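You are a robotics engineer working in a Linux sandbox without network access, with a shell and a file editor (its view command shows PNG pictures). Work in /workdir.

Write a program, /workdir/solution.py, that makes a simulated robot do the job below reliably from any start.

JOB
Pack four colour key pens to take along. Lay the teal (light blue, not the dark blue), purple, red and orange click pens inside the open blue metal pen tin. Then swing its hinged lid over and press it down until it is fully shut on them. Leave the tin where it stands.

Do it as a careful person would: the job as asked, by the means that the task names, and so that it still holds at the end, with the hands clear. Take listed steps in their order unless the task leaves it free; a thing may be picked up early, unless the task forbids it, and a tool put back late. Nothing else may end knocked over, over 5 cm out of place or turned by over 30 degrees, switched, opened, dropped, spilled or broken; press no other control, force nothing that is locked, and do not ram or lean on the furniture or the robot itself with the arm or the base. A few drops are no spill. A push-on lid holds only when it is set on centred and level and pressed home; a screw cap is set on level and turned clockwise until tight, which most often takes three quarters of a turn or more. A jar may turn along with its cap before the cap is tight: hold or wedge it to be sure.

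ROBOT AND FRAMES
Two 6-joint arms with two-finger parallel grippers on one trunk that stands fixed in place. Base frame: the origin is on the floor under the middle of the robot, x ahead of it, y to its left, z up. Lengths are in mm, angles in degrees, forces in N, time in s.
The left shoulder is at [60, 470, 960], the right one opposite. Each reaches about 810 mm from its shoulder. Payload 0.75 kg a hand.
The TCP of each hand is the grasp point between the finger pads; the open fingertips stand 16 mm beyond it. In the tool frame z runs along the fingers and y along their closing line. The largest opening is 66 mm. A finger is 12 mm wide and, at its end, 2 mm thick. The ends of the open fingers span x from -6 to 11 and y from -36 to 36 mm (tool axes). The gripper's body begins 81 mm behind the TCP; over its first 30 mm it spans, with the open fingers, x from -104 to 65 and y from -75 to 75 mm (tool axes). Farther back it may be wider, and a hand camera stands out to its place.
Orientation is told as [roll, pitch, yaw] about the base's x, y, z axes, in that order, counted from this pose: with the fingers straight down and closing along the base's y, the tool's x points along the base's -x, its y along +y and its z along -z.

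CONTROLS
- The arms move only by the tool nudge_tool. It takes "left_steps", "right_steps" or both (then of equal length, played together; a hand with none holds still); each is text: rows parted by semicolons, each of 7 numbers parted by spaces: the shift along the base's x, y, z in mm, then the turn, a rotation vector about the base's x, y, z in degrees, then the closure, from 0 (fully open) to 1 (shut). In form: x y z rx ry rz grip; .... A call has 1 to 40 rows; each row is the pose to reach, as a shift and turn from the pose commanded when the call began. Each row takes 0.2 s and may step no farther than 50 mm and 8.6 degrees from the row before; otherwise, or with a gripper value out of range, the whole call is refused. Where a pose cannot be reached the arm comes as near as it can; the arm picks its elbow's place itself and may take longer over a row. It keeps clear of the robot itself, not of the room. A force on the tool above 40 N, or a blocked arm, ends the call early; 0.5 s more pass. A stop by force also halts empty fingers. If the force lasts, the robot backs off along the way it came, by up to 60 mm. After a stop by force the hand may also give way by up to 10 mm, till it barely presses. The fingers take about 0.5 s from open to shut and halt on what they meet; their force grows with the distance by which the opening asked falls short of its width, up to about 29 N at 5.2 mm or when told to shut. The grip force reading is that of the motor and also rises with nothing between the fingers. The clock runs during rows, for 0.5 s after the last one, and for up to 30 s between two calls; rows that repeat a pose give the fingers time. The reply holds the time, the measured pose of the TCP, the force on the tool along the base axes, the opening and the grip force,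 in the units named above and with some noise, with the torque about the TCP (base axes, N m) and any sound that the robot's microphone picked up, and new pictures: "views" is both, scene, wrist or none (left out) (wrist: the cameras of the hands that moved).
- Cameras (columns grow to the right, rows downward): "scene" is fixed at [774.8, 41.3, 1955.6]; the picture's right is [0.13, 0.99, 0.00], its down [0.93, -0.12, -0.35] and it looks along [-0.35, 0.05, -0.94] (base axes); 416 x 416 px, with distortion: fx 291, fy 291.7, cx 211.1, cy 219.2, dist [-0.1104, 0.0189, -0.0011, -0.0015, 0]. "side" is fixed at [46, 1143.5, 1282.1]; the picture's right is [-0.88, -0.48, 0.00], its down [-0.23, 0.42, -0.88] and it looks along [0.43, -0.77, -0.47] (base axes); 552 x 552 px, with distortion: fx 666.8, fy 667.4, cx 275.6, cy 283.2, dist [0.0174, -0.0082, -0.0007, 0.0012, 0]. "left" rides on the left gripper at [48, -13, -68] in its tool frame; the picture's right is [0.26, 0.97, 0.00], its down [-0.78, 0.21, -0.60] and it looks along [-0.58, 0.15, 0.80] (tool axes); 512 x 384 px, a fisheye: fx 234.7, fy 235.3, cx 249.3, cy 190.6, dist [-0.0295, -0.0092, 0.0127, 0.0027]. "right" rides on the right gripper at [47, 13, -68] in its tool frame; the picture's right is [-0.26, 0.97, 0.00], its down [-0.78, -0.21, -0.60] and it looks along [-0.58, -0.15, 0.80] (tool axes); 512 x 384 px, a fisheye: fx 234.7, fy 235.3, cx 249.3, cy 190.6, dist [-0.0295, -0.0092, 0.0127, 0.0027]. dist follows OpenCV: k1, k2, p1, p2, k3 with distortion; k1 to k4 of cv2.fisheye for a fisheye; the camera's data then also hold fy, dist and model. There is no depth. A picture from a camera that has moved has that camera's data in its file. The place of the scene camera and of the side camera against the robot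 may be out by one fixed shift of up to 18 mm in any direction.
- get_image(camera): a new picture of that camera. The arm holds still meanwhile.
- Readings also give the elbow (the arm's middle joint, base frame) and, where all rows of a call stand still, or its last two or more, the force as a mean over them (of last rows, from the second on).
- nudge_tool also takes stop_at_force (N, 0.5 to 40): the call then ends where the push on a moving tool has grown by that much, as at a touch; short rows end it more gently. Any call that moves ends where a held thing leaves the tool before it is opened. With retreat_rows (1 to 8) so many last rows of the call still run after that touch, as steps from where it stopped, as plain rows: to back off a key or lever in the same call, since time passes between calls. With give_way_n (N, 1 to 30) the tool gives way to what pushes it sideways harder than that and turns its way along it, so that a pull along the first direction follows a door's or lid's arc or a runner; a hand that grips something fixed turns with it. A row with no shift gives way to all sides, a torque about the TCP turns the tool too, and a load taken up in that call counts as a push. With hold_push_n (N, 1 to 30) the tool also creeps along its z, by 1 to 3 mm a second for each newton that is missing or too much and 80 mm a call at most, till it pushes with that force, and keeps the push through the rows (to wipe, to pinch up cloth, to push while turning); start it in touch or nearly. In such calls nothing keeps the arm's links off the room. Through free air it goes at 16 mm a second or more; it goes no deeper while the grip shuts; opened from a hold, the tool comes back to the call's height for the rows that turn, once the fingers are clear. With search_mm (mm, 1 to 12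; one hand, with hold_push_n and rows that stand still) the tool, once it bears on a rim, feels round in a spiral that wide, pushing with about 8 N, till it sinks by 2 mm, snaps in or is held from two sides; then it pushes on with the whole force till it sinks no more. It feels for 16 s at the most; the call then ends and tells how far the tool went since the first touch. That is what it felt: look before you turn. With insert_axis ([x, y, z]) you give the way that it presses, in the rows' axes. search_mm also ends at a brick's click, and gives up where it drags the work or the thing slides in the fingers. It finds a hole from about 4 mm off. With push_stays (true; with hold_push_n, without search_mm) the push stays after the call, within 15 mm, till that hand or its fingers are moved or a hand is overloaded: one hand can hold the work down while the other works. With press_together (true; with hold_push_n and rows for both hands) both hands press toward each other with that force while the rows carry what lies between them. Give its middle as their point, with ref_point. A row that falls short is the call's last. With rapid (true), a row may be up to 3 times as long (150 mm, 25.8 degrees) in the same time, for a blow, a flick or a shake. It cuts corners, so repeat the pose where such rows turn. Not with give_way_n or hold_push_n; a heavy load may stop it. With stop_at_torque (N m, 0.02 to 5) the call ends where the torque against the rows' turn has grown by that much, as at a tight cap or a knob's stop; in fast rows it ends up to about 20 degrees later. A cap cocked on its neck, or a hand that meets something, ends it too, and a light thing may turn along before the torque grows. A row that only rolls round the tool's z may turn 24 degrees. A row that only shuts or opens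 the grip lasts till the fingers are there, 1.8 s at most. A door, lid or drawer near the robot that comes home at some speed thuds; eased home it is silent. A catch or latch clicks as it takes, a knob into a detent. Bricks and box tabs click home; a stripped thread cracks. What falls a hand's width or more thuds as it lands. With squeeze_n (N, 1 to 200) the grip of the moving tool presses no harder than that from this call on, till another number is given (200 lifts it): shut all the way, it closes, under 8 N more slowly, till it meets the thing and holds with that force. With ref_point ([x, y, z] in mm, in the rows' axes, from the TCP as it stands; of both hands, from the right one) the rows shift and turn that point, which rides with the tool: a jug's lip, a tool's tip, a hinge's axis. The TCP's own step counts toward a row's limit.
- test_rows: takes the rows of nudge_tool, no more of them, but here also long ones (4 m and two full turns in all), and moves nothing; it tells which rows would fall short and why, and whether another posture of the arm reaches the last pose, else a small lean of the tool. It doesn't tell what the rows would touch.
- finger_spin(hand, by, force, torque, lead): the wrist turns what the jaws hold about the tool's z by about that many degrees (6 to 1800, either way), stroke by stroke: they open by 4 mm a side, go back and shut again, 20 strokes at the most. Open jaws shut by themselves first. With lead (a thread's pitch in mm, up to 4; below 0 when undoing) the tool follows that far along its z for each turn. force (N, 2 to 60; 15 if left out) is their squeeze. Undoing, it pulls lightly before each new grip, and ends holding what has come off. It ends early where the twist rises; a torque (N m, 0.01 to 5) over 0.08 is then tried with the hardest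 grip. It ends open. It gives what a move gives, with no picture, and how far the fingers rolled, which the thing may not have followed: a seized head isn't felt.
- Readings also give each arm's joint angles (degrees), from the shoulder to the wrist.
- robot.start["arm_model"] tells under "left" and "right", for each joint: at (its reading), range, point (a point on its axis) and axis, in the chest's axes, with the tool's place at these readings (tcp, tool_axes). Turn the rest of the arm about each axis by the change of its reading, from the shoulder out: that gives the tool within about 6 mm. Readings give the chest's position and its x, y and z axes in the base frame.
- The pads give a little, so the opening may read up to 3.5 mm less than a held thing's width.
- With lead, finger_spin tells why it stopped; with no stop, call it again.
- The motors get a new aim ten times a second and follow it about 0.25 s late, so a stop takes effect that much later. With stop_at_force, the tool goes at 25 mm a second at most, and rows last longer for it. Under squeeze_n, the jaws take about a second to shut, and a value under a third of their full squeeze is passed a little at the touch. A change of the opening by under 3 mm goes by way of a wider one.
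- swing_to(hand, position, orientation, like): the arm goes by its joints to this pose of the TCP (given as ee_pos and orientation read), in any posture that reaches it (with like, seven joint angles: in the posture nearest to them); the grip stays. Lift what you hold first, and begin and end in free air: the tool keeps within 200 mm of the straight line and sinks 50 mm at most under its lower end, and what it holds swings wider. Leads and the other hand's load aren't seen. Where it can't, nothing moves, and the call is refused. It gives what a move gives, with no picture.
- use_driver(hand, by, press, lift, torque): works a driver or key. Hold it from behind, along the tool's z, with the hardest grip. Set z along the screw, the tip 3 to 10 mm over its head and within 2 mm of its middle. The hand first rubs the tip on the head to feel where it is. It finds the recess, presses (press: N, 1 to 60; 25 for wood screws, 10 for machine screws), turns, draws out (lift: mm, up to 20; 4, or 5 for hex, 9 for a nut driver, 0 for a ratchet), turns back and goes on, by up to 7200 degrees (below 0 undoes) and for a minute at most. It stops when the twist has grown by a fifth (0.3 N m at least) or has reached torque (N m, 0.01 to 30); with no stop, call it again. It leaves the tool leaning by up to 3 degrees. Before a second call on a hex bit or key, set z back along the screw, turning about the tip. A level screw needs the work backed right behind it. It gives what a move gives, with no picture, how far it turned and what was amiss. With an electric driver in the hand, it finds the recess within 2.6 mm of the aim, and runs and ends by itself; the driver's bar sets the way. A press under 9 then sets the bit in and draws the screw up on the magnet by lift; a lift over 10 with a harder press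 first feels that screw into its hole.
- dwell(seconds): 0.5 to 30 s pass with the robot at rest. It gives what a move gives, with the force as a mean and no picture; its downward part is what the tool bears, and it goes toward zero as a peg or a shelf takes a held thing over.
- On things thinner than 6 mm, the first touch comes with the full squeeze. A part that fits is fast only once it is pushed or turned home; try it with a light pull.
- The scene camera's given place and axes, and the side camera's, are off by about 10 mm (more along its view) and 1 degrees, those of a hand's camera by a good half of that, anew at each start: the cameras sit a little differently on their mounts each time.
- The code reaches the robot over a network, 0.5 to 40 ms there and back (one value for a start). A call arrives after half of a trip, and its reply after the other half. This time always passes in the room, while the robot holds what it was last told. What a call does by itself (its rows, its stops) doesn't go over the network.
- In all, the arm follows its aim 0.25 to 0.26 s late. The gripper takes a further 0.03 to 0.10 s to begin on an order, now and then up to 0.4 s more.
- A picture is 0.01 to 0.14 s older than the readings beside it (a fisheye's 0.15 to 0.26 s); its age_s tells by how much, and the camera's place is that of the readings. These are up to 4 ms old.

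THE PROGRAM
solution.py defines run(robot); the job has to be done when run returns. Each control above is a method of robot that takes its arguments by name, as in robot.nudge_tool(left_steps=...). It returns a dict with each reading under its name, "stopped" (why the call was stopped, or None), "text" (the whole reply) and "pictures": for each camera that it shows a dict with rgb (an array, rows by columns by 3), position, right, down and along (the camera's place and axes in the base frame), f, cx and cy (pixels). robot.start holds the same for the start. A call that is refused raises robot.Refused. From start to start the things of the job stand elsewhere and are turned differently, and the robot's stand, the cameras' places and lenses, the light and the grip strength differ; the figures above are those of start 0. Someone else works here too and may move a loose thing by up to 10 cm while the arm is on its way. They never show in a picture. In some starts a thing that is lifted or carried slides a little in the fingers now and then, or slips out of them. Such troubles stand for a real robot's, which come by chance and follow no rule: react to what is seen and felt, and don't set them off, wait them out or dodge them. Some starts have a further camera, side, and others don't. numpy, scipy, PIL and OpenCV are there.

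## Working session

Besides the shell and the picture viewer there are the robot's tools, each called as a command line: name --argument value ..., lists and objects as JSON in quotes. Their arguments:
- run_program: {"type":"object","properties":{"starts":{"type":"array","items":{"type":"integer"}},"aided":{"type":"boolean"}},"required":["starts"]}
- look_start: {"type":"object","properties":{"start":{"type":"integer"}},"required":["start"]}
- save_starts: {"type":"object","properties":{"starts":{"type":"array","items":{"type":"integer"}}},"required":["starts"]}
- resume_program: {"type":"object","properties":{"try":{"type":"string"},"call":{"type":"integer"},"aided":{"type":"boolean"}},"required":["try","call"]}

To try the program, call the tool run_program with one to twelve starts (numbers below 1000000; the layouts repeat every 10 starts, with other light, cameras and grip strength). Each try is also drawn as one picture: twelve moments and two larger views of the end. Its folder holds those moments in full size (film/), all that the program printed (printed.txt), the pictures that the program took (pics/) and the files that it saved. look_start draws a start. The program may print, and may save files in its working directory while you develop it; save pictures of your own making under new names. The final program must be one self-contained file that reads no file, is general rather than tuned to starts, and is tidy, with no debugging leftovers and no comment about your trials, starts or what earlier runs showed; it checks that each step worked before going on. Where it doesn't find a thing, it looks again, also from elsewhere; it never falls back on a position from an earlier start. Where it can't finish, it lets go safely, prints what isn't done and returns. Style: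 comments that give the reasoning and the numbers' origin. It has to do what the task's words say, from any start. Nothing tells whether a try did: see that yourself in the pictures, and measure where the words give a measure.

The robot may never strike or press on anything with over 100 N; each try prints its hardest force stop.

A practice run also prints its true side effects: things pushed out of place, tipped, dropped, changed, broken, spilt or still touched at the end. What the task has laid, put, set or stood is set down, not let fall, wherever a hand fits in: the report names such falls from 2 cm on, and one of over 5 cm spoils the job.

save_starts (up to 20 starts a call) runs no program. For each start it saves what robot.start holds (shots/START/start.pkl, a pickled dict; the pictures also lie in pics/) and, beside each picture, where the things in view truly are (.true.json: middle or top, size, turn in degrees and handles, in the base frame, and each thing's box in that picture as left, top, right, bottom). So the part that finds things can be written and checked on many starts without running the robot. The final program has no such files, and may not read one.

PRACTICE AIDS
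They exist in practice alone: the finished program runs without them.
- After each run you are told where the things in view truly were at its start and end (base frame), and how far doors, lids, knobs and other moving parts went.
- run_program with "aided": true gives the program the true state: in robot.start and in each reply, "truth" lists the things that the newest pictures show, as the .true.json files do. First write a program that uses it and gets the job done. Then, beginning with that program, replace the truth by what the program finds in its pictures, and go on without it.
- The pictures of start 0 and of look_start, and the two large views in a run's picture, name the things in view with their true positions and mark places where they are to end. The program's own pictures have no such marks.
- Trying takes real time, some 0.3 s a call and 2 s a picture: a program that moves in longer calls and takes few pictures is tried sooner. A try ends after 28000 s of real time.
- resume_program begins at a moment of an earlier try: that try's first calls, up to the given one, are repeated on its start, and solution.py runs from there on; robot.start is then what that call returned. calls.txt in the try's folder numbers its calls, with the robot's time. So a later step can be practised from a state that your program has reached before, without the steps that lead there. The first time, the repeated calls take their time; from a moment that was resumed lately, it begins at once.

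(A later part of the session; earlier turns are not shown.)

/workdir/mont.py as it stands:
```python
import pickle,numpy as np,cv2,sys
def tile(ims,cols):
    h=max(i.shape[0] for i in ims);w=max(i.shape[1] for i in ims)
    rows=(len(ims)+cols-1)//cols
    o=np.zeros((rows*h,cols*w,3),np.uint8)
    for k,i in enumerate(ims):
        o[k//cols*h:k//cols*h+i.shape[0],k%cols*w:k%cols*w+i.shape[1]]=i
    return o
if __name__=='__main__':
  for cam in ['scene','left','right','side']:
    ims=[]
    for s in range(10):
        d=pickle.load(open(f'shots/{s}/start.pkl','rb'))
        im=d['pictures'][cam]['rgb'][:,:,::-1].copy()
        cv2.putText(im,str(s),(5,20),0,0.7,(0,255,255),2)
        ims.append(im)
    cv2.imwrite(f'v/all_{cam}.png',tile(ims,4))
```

View /workdir/v/all_scene.png

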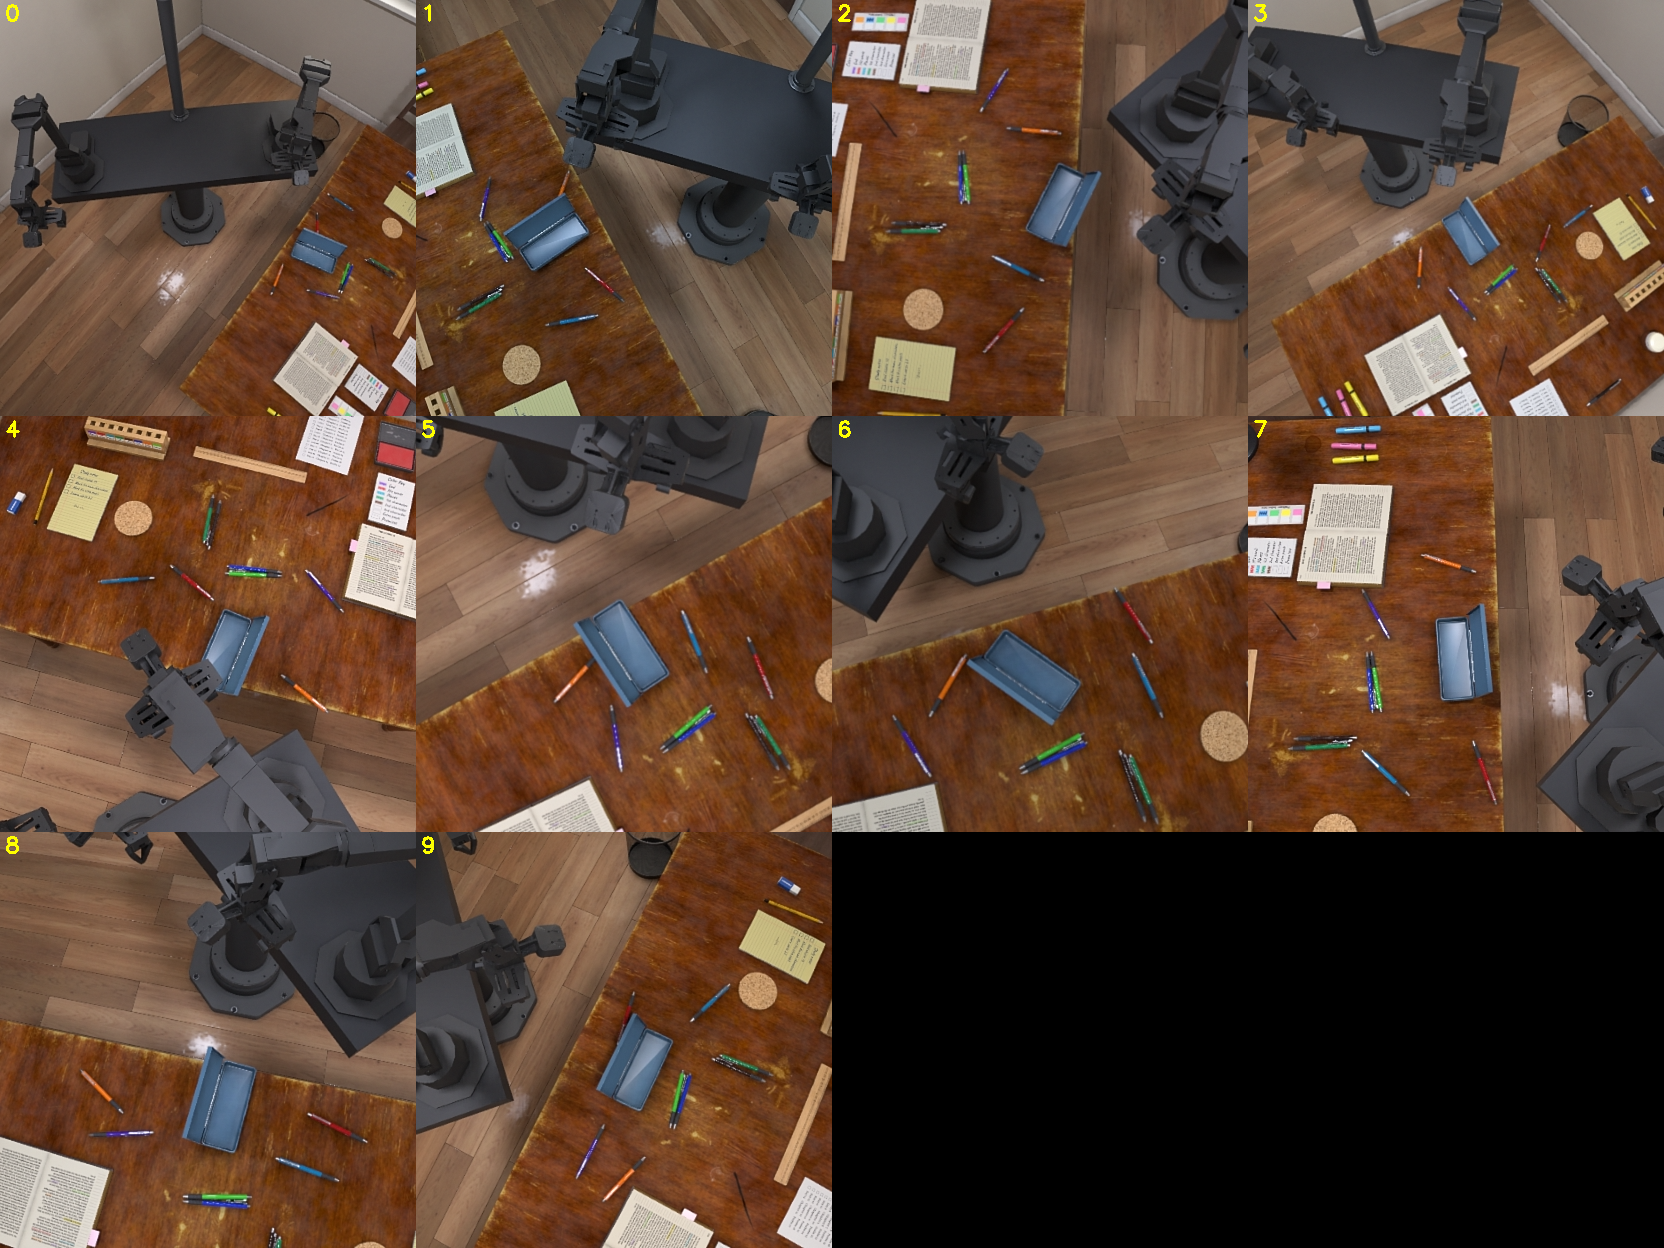

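View /workdir/v/all_side.png

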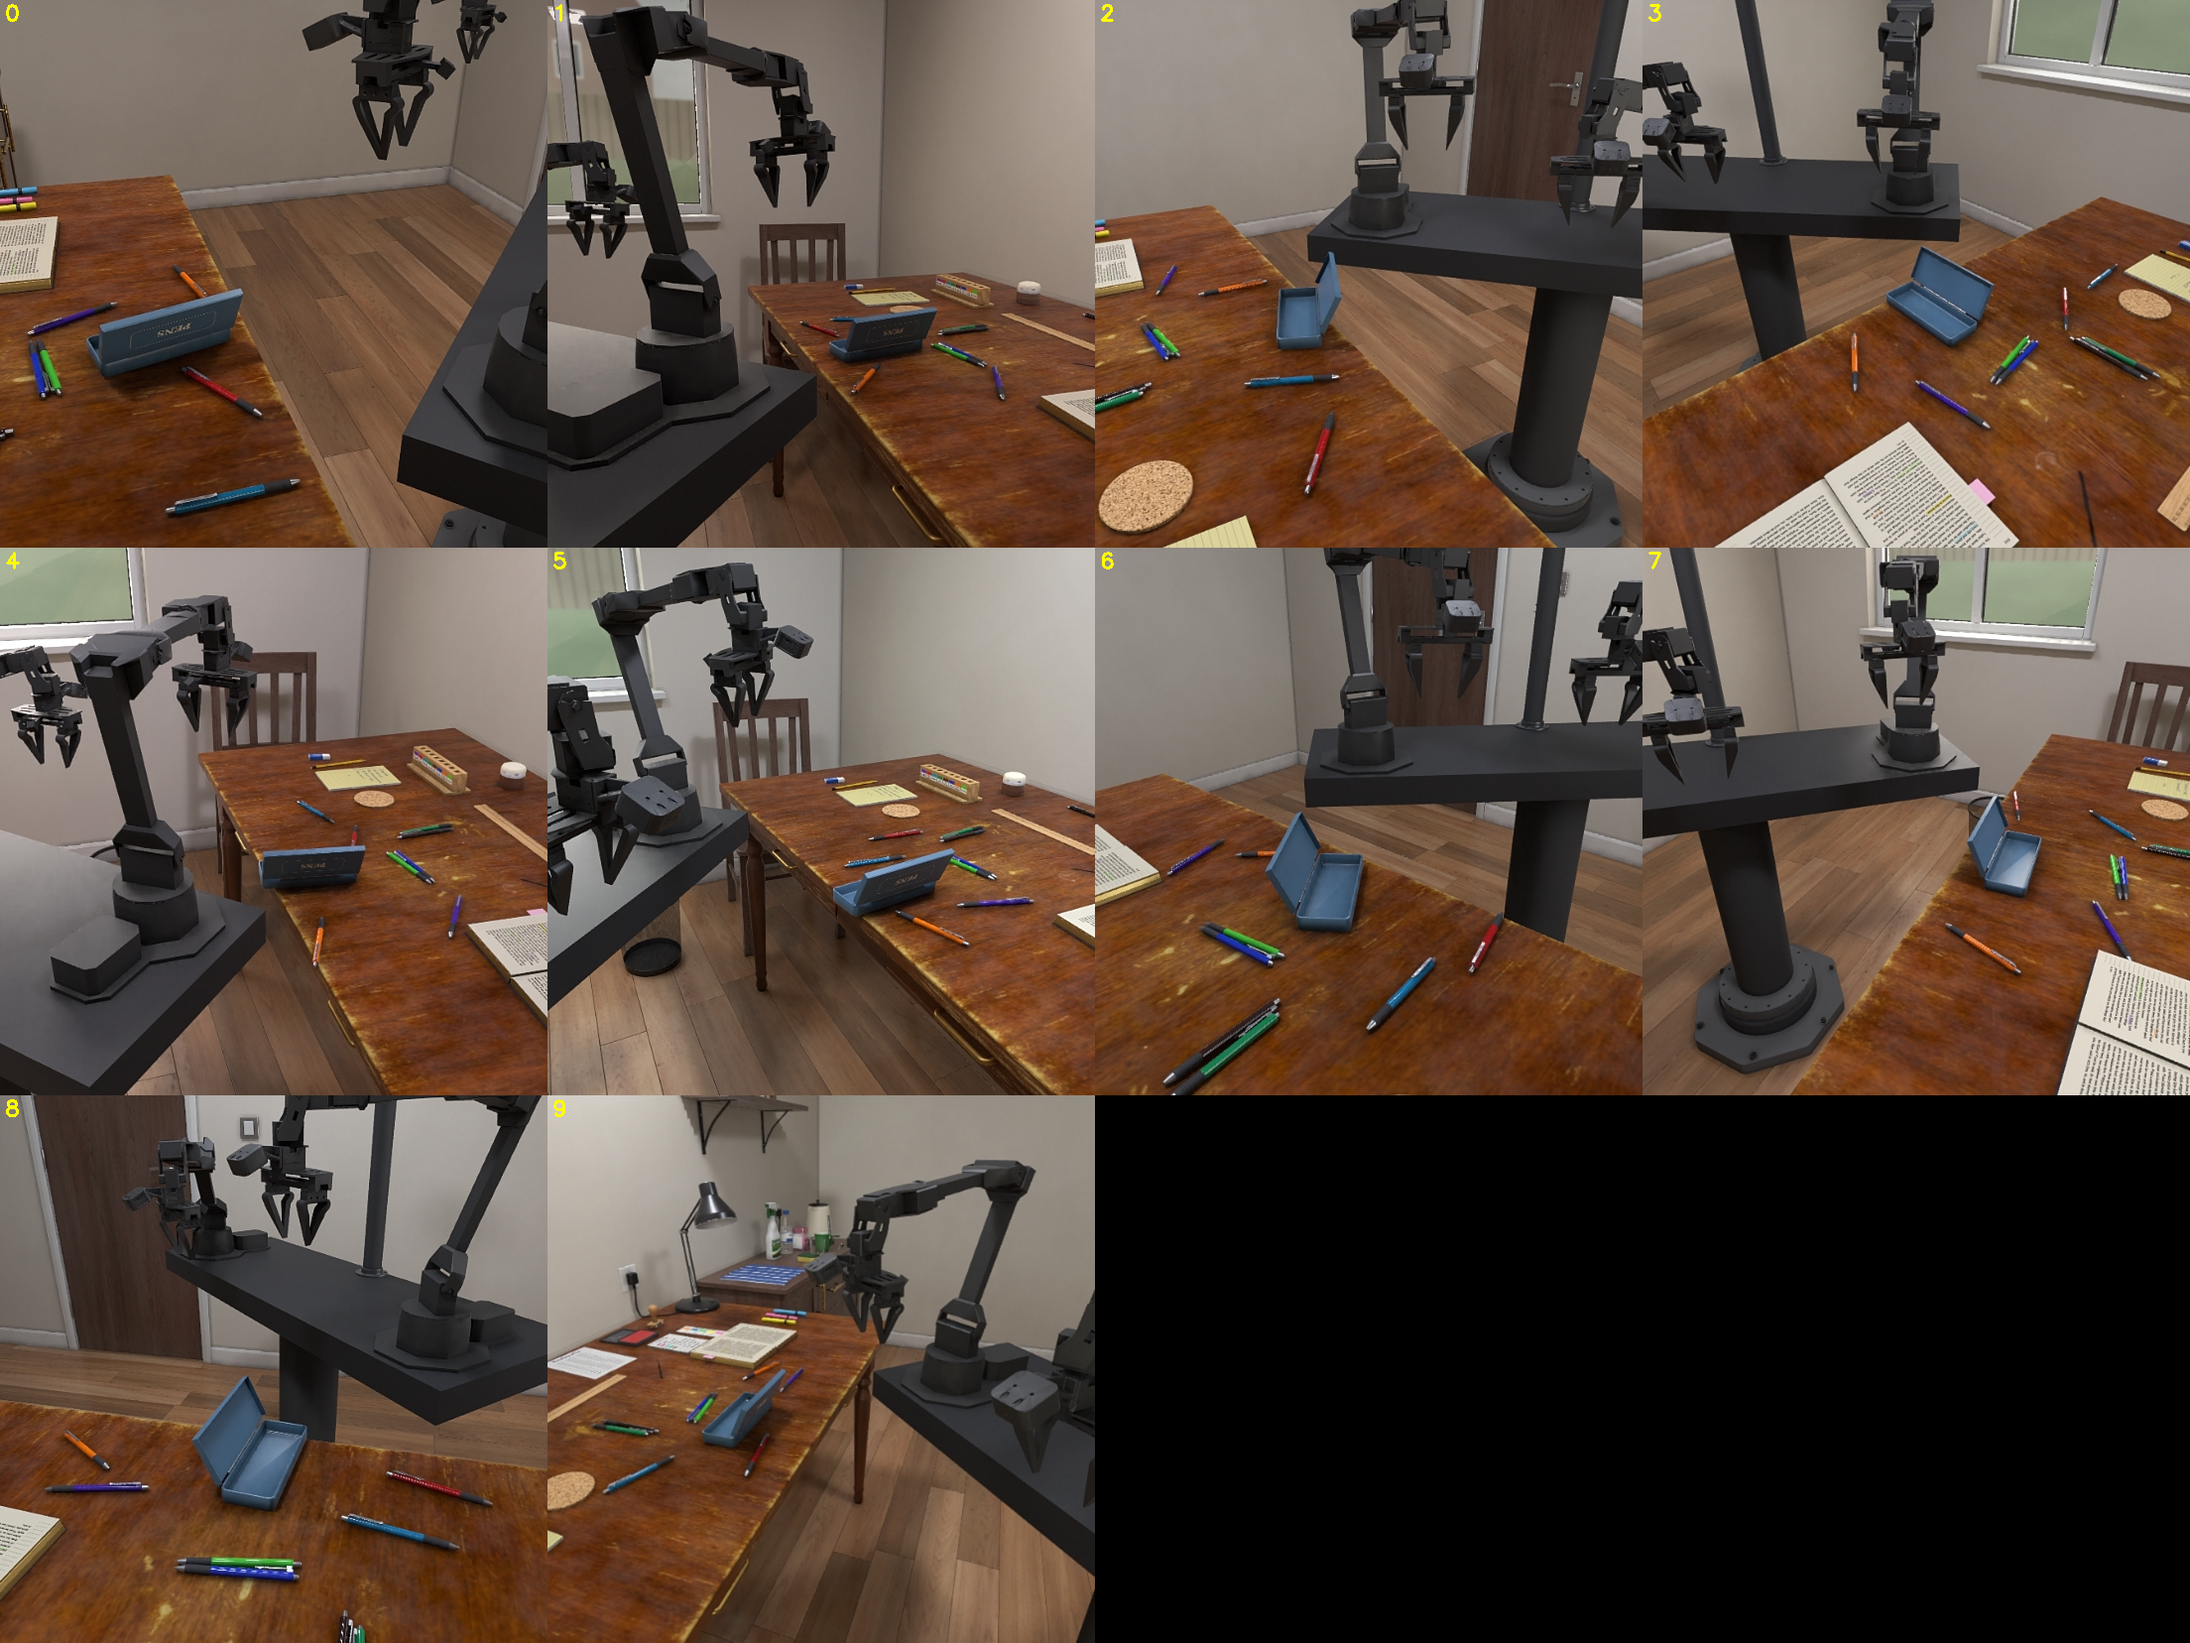

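```bash
cd /workdir; python3 - <<'E'
import json
for s in (0,10,3,13):
    t=json.load(open(f'shots/{s}/pics/000_scene.true.json'))['things']
    print(s,[(x['name'],x.get('centre'),x.get('yaw')) for x in t if 'size' in x and 'centre' in x])
E
cat > solution.py <<'E'
import numpy as np, pickle, os, sys
from scipy.spatial.transform import Rotation as Rot
R0=np.diag([-1.,1,-1])
def rpy(o): return Rot.from_euler('xyz',o,degrees=True).as_matrix()@R0
def run(robot):
    print(os.getcwd(), os.listdir('.'), os.path.exists('/workdir/mont.py'), sys.version, os.cpu_count())
    s=robot.start
    T={}
    tr=s['truth']
    print(type(tr), str(tr)[:300])
    things=tr if isinstance(tr,list) else tr['things']
    tin=[t for t in things if t['name']=='pen tin' and 'centre' in t][0]
    c=np.array(tin['centre'])
    h='left' if c[1]>0 else 'right'
    sh=np.array([60,470 if h=='left' else -470,960.])
    log=[('start',None,s)]
    cmd=[np.array(s[h+'_ee_pos']),rpy(s[h+'_orientation'])]
    def go(p,R,g=0,views='wrist'):
        d=np.array(p)-cmd[0]; rv=Rot.from_matrix(R@cmd[1].T).as_rotvec(degrees=True)
        n=int(max(1,np.ceil(np.linalg.norm(d)/35),np.ceil(np.linalg.norm(rv)/8)))
        rows=[list(d*k/n)+list(rv*k/n)+[g] for k in range(1,n+1)]+[list(d)+list(rv)+[g]]*2
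        r=robot.nudge_tool(**{h+'_steps':';'.join(' '.join('%.3f'%v for v in q) for q in rows)},views=views)
        cmd[0]=np.array(p,float);cmd[1]=R
        e=Rot.from_matrix(rpy(r[h+'_orientation'])@R.T).as_rotvec(degrees=True)
        print(np.round(p),'err',np.round(np.array(r[h+'_ee_pos'])-p,1),np.round(e,1),r[h+'_contact_force'],r[h+'_joint angles'],r[h+'_gripper_width'],r['stopped'],r['time'])
        log.append(('go',(np.array(p),R,g),r))
        return r
    def P(rad,az,z): return np.array([sh[0]+rad*np.cos(np.radians(az)),sh[1]+rad*np.sin(np.radians(az)),z])
    def O(az,tilt,spin): return Rot.from_euler('z',az,degrees=True).as_matrix()@Rot.from_euler('y',-tilt,degrees=True).as_matrix()@Rot.from_euler('z',spin,degrees=True).as_matrix()@R0
    a0=np.degrees(np.arctan2(c[1]-sh[1],c[0]-sh[0]))
    sg=1 if h=='left' else -1
    r=go(P(420,a0,1000),O(a0,0,0))
    print(r['text'])
    go(P(450,a0+20*sg,1000),O(a0+20*sg,-20,0))
    go(P(520,a0,980),O(a0,-15,0))
    go(P(520,a0,930),O(a0,0,0))
    go(P(520,a0,930),O(a0,0,60))
    go(P(520,a0,930),O(a0,0,120))
    go(P(520,a0,930),O(a0,0,-60))
    go(P(520,a0,930),O(a0,0,-120))
    go(P(620,a0,900),O(a0,20,-60))
    go(P(620,a0,900),O(a0,20,0))
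    go(P(620,a0+15*sg,850),O(a0+15*sg,20,0),0.3)
    go(P(550,a0+25*sg,850),O(a0+25*sg,0,0),0.5)
    go(P(550,a0+25*sg,820),O(a0+25*sg,0,40),0.65)
    go(P(450,a0+35*sg,850),O(a0+35*sg,0,0),0.8)
    go(P(450,a0+35*sg,900),O(a0+35*sg,0,0),1.0)
    go(P(450,a0+15*sg,900),O(a0+15*sg,0,0),0)
    go(P(450,a0,900),O(a0,0,0),0)
    go(P(420,a0,1000),O(a0,0,0))
    pickle.dump(log,open('log.pkl','wb'))
E
```

```text
0 [('teal click pen', [316.0, 693.0, 765.0], -134.0), ('purple click pen', [713.0, 506.0, 765.0], -112.0), ('orange click pen', [632.0, 328.0, 765.0], -32.0), ('red click pen', [422.0, 556.0, 765.0], 166.0), ('pen tin', [559.0, 503.0, 772.0], 58.0)]
10 [('teal click pen', [316.0, 693.0, 765.0], -134.0), ('purple click pen', [713.0, 506.0, 765.0], -112.0), ('orange click pen', [632.0, 328.0, 765.0], -32.0), ('red click pen', [422.0, 556.0, 765.0], 166.0), ('pen tin', [559.0, 503.0, 772.0], 58.0)]
3 [('teal click pen', [301.0, 931.0, 765.0], 138.0), ('purple click pen', [701.0, 586.0, 765.0], 54.0), ('orange click pen', [619.0, 416.0, 765.0], 11.0), ('red click pen', [436.0, 815.0, 765.0], -11.0), ('pen tin', [477.0, 540.0, 772.0], 46.0), ('lime green click pen', [592.0, 686.0, 765.0], -34.0), ('blue click pen', [599.0, 698.0, 765.0], -37.0)]
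13 [('teal click pen', [300.0, 931.0, 765.0], 138.0), ('purple click pen', [701.0, 587.0, 765.0], 54.0), ('orange click pen', [619.0, 416.0, 765.0], 11.0), ('red click pen', [435.0, 815.0, 765.0], -10.0), ('pen tin', [476.0, 540.0, 772.0], 46.0)]
```

run_program --starts '[5]' --aided true

```text
start 5: the program ran to its end; ended at 40 s after 18 calls; force stops 1, the hardest at 40 N; side effects: none; picture: runs/002_start5/film.png
truly, at the start (base frame, mm): teal click pen middle [483.0, 588.0, 765.0], turned 38.0 degrees; pen tin top [526.0, 457.0, 764.0], turned -131.0 degrees; purple click pen middle [719.0, 480.0, 765.0], turned -155.0 degrees; orange click pen middle [618.0, 368.0, 765.0], turned 153.0 degrees; red click pen middle [491.0, 735.0, 765.0], turned -142.0 degrees; pen tin lid middle [569.0, 420.0, 821.0], turned to 115.0 degrees (shut 0.0, open 115.0); teal pen clip middle [448.0, 561.0, 772.0], turned to -0.0 degrees (shut 0.0, open 9.0); pen tin middle [526.0, 457.0, 772.0], turned -131.0 degrees
truly, at the end (base frame, mm): teal click pen middle [483.0, 588.0, 765.0], turned 38.0 degrees; pen tin top [526.0, 457.0, 764.0], turned -131.0 degrees; purple click pen middle [719.0, 480.0, 765.0], turned -155.0 degrees; orange click pen middle [618.0, 368.0, 765.0], turned 153.0 degrees; red click pen middle [491.0, 735.0, 765.0], turned -142.0 degrees; pen tin lid middle [569.0, 420.0, 821.0], turned to 115.0 degrees (shut 0.0, open 115.0); pen tin middle [526.0, 457.0, 772.0], turned -131.0 degrees; teal pen clip middle [448.0, 561.0, 772.0], turned to -0.0 degrees (shut 0.0, open 9.0); teal pen button middle [432.0, 549.0, 765.0], slid to -0.0 (shut 0.0, open 8.0); orange pen clip middle [657.0, 348.0, 772.0], turned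 to -0.0 degrees (shut 0.0, open 9.0); orange pen button middle [675.0, 339.0, 765.0], slid to -0.0 (shut 0.0, open 8.0); blue pen clip middle [631.0, 650.0, 769.0], turned to -0.0 degrees (shut 0.0, open 9.0); lime green click pen middle [663.0, 616.0, 765.0], turned -34.0 degrees; blue click pen middle [670.0, 628.0, 765.0], turned -37.0 degrees; purple pen clip middle [759.0, 499.0, 772.0], turned to -0.0 degrees (shut 0.0, open 9.0); red pen clip middle [526.0, 762.0, 772.0], turned to -0.0 degrees (shut 0.0, open 9.0)
truly, parts that move: pen tin lid turns from 0 (shut) to 115 (open) degrees: 115 at the start, 115 to 115 on the way, 115 at the end; teal pen clip turns from 0 (shut) to 9 (open) degrees: -0 at the start, -0 to -0 on the way, -0 at the end; orange pen clip turns from 0 (shut) to 9 (open) degrees: -0 at the start, -0 to -0 on the way, -0 at the end; orange pen button slides from 0 (shut) to 8 (open) mm: -0 at the start, -0 to -0 on the way, -0 at the end; blue pen clip turns from 0 (shut) to 9 (open) degrees: -0 at the start, -0 to -0 on the way, -0 at the end; purple pen clip turns from 0 (shut) to 9 (open) degrees: -0 at the start, -0 to -0 on the way, -0 at the end; red pen clip turns from 0 (shut) to 9 (open) degrees: -0 at the start, -0 to -0 on the way, -0 at the end; green pen clip turns from 0 (shut) to 9 (open) degrees: -0 at the start, -0 to -0 on the way, -0 at the end
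e tool's z of: [170.0, -170.0]
chest position: [-0.0, -0.2, 959.9]
chest axes: [[1.0, 0.0, 0.0], [0.0, 1.0, 0.0], [0.0, 0.0, 1.0]]
[ 487.  612. 1000.] err [-1.1 -3.9 -3.2] [-0.4  0.1 -0.4] [-25.2, -8.8, -9.8] [-18.1, 34.0, 0.0, 54.3, 0.3, 112.0, -0.2] 66.1 None 4.3
[580. 455. 980.] err [19.   6.9 -8.4] [-0.5 -6.8  1.6] [6.2, -0.8, -8.6] [0.6, 55.1, 0.0, 18.1, 0.5, 115.0, 0.7] 66.1 stopped in row 7 (left hand): the force on the tool passed its limit at 40 N (the readings are from after the stop); the commanded pose is now the measured one 6.4
[580. 455. 930.] err [  7.4   7.3 -18.4] [-0.7 -2.3  1.5] [26.3, -0.4, 1.1] [0.5, 36.0, 0.0, 64.8, 0.7, 76.9, 0.2] 66.1 None 7.8
[580. 455. 930.] err [ 5.1  9.8 -3.4] [ 4.4 -2.   1.3] [-20.6, 2.2, -6.5] [2.2, 35.3, 0.0, 63.2, -4.6, 79.7, 62.7] 66.1 None 10.4
[580. 455. 930.] err [5.7 9.1 1.6] [5.6 3.2 1.4] [-27.9, 1.3, -6.2] [2.6, 40.0, 0.0, 54.2, -5.4, 89.4, 122.6] 66.1 None 12.9
[580. 455. 930.] err [5.4 7.5 0.6] [-5.2 -1.2  1.6] [-24.0, -0.8, -4.8] [-1.2, 35.8, 0.0, 61.7, 5.2, 81.5, -61.9] 66.1 None 18.4
[580. 455. 930.] err [6.7 9.5 1.2] [-4.6  4.6  2.1] [-28.4, 0.1, -5.6] [-1.2, 41.3, 0.0, 51.9, 4.5, 91.4, -120.8] 66.1 None 21.0
[680. 453. 900.] err [ 5.3  9.7 -1.7] [-5.7 -0.7 -0.4] [-30.0, 0.3, -2.4] [-1.4, 46.2, 0.0, 51.6, 7.3, 61.9, -64.7] 66.1 None 23.5
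[680. 453. 900.] err [  4.4   9.1 -23.6] [-1.4 -2.6  1.2] [23.5, 0.3, -3.1] [0.3, 45.4, 0.0, 57.6, 1.7, 54.5, -0.6] 66.1 None 26.1
[663. 614. 850.] err [5.3 6.2 0.8] [-0.  -4.9  1.1] [-8.4, -2.0, 4.5] [-14.2, 46.2, 0.0, 61.8, 1.3, 47.3, -0.1] 45.8 None 28.0
[565. 688. 850.] err [  2.2   3.2 -18.2] [ 0.4 -2.8  1.4] [-2.8, -1.0, -5.7] [-23.9, 46.4, 0.0, 61.5, 0.8, 69.4, 0.6] 33.2 None 29.7
[565. 688. 820.] err [4.6 7.5 1.1] [ 4.3 -2.1  1.4] [-24.6, -9.6, 0.6] [-22.8, 47.5, 0.0, 61.6, -3.4, 67.4, 43.2] 22.8 None 31.6
[436. 718. 850.] err [  6.8   5.1 -11. ] [ 1.2 -2.9  1.7] [17.1, 10.8, -3.5] [-33.7, 27.9, 0.0, 94.0, 0.6, 55.0, 1.0] 12.9 None 33.4
[436. 718. 900.] err [  3.5   4.  -13.8] [ 0.9 -2.7  1.6] [-1.8, -0.9, -9.5] [-33.9, 23.3, 0.0, 91.5, 0.8, 62.5, 0.7] 0.0 None 34.7
[498. 574. 900.] err [ 2.7  8.8 -4.3] [ 0.2 -4.1  1.8] [-10.0, -2.9, -4.9] [-14.7, 21.8, 0.0, 92.1, 0.9, 62.2, 0.0] 66.0 None 36.7
[510. 457. 900.] err [ 3.8  9.8 -4. ] [-0.9 -4.   1.7] [-9.7, 1.0, -4.6] [0.0, 21.5, 0.0, 92.4, 0.9, 62.0, -0.3] 66.0 None 38.4
[ 480.  458. 1000.] err [  8.1   8.5 -12.7] [-0.9 -3.   1.5] [-1.6, -0.6, -9.4] [0.0, 12.3, 0.0, 87.9, 0.9, 76.8, -0.3] 66.0 None 39.9
```

```bash
cd /workdir; ls runs/002_start5 runs/002_start5/pics | head -70; head -30 runs/002_start5/printed.txt | cut -c1-400; cat runs/002_start5/calls.txt | cut -c1-200 | head -5; ls
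python3 - <<'E'
import pickle,cv2,numpy as np
from mont import tile
log=pickle.load(open('runs/002_start5/log.pkl','rb'))
ims=[l[2]['pictures']['left']['rgb'][:,:,::-1] for l in log[1:]]
cv2.imwrite('v/a.png',tile([ims[i] for i in (0,1,3,5,7,10,12,13,14)],3))
E
```

```text
runs/002_start5:
calls.txt
film
film.png
log.pkl
pics
printed.txt
solution.py

runs/002_start5/pics:
000_left.json
000_left.png
000_right.json
000_right.png
000_scene.json
000_scene.png
000_side.json
000_side.png
001_left.json
001_left.png
002_left.json
002_left.png
003_left.json
003_left.png
005_left.json
005_left.png
006_left.json
006_left.png
007_left.json
007_left.png
009_left.json
009_left.png
011_left.json
011_left.png
012_left.json
012_left.png
014_left.json
014_left.png
015_left.json
015_left.png
016_left.json
016_left.png
018_left.json
018_left.png
019_left.json
019_left.png
020_left.json
020_left.png
021_left.json
021_left.png
023_left.json
023_left.png
024_left.json
024_left.png
/workdir/runs/002_start5 ['.link', 'solution.py', 'printed.txt', 'pics'] True 3.13.15 (main, Aug  5 2026, 12:25:43) [GCC 15.3.0] 2
<class 'list'> [{'name': 'teal click pen', 'centre': [483.0, 588.0, 765.0], 'size': [134.0, 10.0, 10.0], 'yaw': 38.0, 'tilt': 0, 'foot_top_z': [760.0, 770.0]}, {'name': 'pen tin', 'top': [526.0, 457.0, 764.0], 'size': [180.0, 65.0], 'yaw': -131.0}, {'name': 'purple click pen', 'centre': [719.0, 480.0, 765.0], 'siz
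[ 480.  458. 1000.] err [-5.7 -0.1 -2.6] [-0.1  0.6  0.1] [-17.4, -0.3, -4.9] [1.6, 11.8, 0.0, 86.7, 0.1, 82.2, 0.1] 66.1 None 2.4
time: 2.4
left_ee_pos: [474.1, 458.2, 997.4]
left_orientation: [-0.1, 0.6, -1.5]
left_contact_force: [-17.4, -0.3, -4.9]
left_mean force: [-15.3, -0.02, -4.78]
left_torque: [0.1, 0.26, 0.0]
left_gripper_width: 66.1
left_grasp_force: 0.0
left_joint angles: [1.6, 11.8, 0.0, 86.7, 0.1, 82.2, 0.1]
left_elbow: [181.4, 468.4, 1240.5]
right_ee_pos: [289.8, 2.1, 967.6]
right_orientation: [-0.8, 0.2, 0.1]
right_contact_force: [-2.7, -4.8, -2.3]
right_mean force: [-2.7, -5.75, -2.32]
right_torque: [0.15, 0.03, 0.03]
right_gripper_width: 66.0
right_grasp_force: 0.0
right_joint angles: [64.1, 37.0, 0.0, 52.3, -0.1, 91.6, 64.0]
right_elbow: [162.1, -264.6, 1166.0]
left joints allow a turn about the tool's z of: [170.0, -170.0]
chest position: [-0.0, -0.2, 959.9]
chest axes: [[1.0, 0.0, 0.0], [0.0, 1.0, 0.0], [0.0, 0.0, 1.0]]
[ 487.  612. 1000.] err [-1.1 -3.9 -3.2] [-0.4  0.1 -0.4] [-25.2, -8.8, -9.8] [-18.1, 34.0, 0.0, 54.3, 0.3, 112.0, -0.2] 66.1 None 4.3
[580. 455. 980.] err [19.   6.9 -8.4] [-0.5 -6.8  1.6] [6.2, -0.8, -8.6] [0.6, 55.1, 0.0, 18.1, 0.5, 115.0, 0.7] 66.1 stopped in row 7 (left hand): the force on the tool passed its limit at 40 N (the readings are from after the stop); the commanded pose is now the measured one 6.4
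[580. 455. 930.] err [  7.4   7.3 -18.4] [-0.7 -2.3  1.5] [26.3, -0.4, 1.1] [0.5, 36.0, 0.0, 64.8, 0.7, 76.9, 0.2] 66.1 None 7.8
[580. 455. 930.] err [ 5.1  9.8 -3.4] [ 4.4 -2.   1.3] [-20.6, 2.2, -6.5] [2.2, 35.3, 0.0, 63.2, -4.6, 79.7, 62.7] 66.1 None 10.4
[580. 455. 930.] err [5.7 9.1 1.6] [5.6 3.2 1.4] [-27.9, 1.3, -6.2] [2.6, 40.0, 0.0, 54.2, -5.4, 89.4, 122.6] 66.1 None 12.9
1 2.4 s nudge_tool
2 4.3 s nudge_tool
3 6.4 s nudge_tool
4 7.8 s nudge_tool
5 10.4 s nudge_tool
mont.py
pics
runs
shots
solution.py
start0
summ.py
v
```

View /workdir/v/a.png

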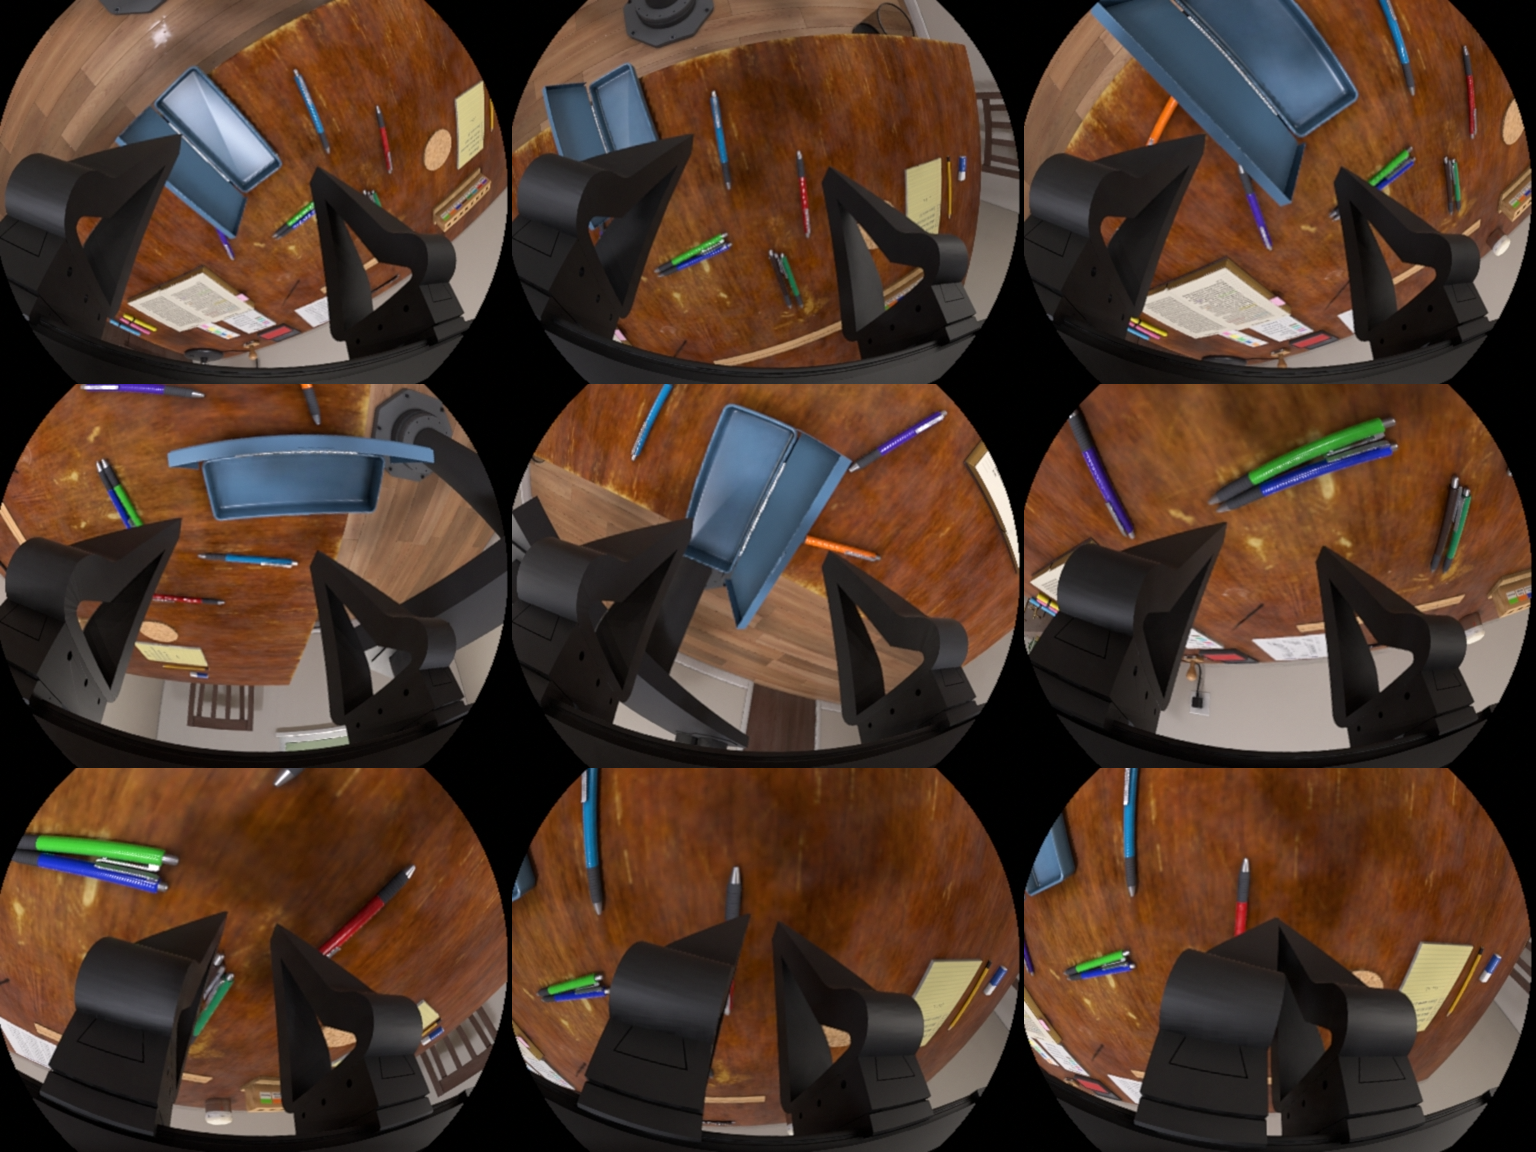

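```bash
cd /workdir; cat > lib0.py <<'E'
import numpy as np, cv2
from scipy.spatial.transform import Rotation as Rot
R0=np.diag([-1.,1,-1])
def rpy(o): return Rot.from_euler('xyz',o,degrees=True).as_matrix()@R0
class Cam:
    def __init__(s,p):
        s.p=np.array(p['position'],float)
        R=np.array([p['right'],p['down'],p['along']],float).T
        u,_,vt=np.linalg.svd(R); s.R=u@vt
        s.f=np.array([p['f'],p.get('fy',p['f'])]); s.c=np.array([p['cx'],p['cy']]); s.k=np.array(p['dist'],float); s.fish=p['model']=='fisheye'
        s.rgb=p['rgb']
    def pix(s,X):
        x,y,z=X[...,0],X[...,1],X[...,2]
        if s.fish:
            r=np.hypot(x,y)+1e-9; th=np.arctan2(r,z); t2=th*th; k=s.k
            g=th*(1+t2*(k[0]+t2*(k[1]+t2*(k[2]+t2*k[3]))))/r
            return np.stack([x*g,y*g],-1)*s.f+s.c
        z=np.maximum(z,1e-3); x=x/z;y=y/z;r2=x*x+y*y;k1,k2,p1,p2,k3=s.k
        g=1+r2*(k1+r2*(k2+r2*k3))
        return np.stack([x*g+2*p1*x*y+p2*(r2+2*x*x),y*g+p1*(r2+2*y*y)+2*p2*x*y],-1)*s.f+s.c
    def proj(s,P): return s.pix((np.asarray(P,float)-s.p)@s.R)
    def rays(s,uv):
        d=(np.asarray(uv,float)-s.c)/s.f
        if s.fish:
            td=np.linalg.norm(d,axis=-1)+1e-12; th=td.copy();k=s.k
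            for _ in range(12):
                t2=th*th; th=td/(1+t2*(k[0]+t2*(k[1]+t2*(k[2]+t2*k[3]))))
            return np.concatenate([d*(np.sin(th)/td)[...,None],np.cos(th)[...,None]],-1)
        u=cv2.undistortPoints(d.reshape(-1,1,2),np.eye(3),s.k).reshape(d.shape)
        v=np.concatenate([u,np.ones(d.shape[:-1]+(1,))],-1); return v/np.linalg.norm(v,axis=-1,keepdims=True)
    def hit(s,uv,z):
        d=s.rays(uv)@s.R.T; return s.p+d*((z-s.p[2])/d[...,2])[...,None]
    def ortho(s,x0,y0,nx,ny,res,z=760,img=None):
        X,Y=np.meshgrid(x0+res*np.arange(nx),y0+res*np.arange(ny),indexing='ij')
        uv=s.proj(np.stack([X,Y,np.full_like(X,z)],-1)).astype(np.float32)
        return cv2.remap(s.rgb if img is None else img,uv[...,0],uv[...,1],cv2.INTER_LINEAR)
E
python3 - <<'E'
import pickle,cv2,numpy as np
from mont import tile
from lib0 import *
log=pickle.load(open('runs/002_start5/log.pkl','rb'))
tr=log[0][2]['truth']
out=[]
for i in (1,2,4,6,8,10,11,14,15):
    c=Cam(log[i][2]['pictures']['left'])
    o=c.ortho(350.,300.,500,550,1.)[:,:,::-1].copy()
    for t in tr:
        if 'click pen' in t['name']:
            p=np.array(t['centre'][:2]);d=67*np.array([np.cos(np.radians(t['yaw'])),np.sin(np.radians(t['yaw']))])
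            a=(p+d-[350,300])[::-1];b=(p-d-[350,300])[::-1]
            cv2.line(o,tuple(a.astype(int)),tuple(b.astype(int)),(255,255,255),1)
    out.append(o)
cv2.imwrite('v/a.png',tile(out,3))
print(log[3][2]['truth'][:3])
E
```

```text
[{'name': 'teal click pen', 'centre': [483.0, 588.0, 765.0], 'size': [134.0, 10.0, 10.0], 'yaw': 38.0, 'tilt': 0, 'foot_top_z': [760.0, 770.0]}, {'name': 'pen tin', 'top': [526.0, 457.0, 764.0], 'size': [180.0, 65.0], 'yaw': -131.0}, {'name': 'purple click pen', 'centre': [719.0, 480.0, 765.0], 'size': [134.0, 10.0, 10.0], 'yaw': -155.0, 'tilt': 0, 'foot_top_z': [760.0, 770.0]}]
```

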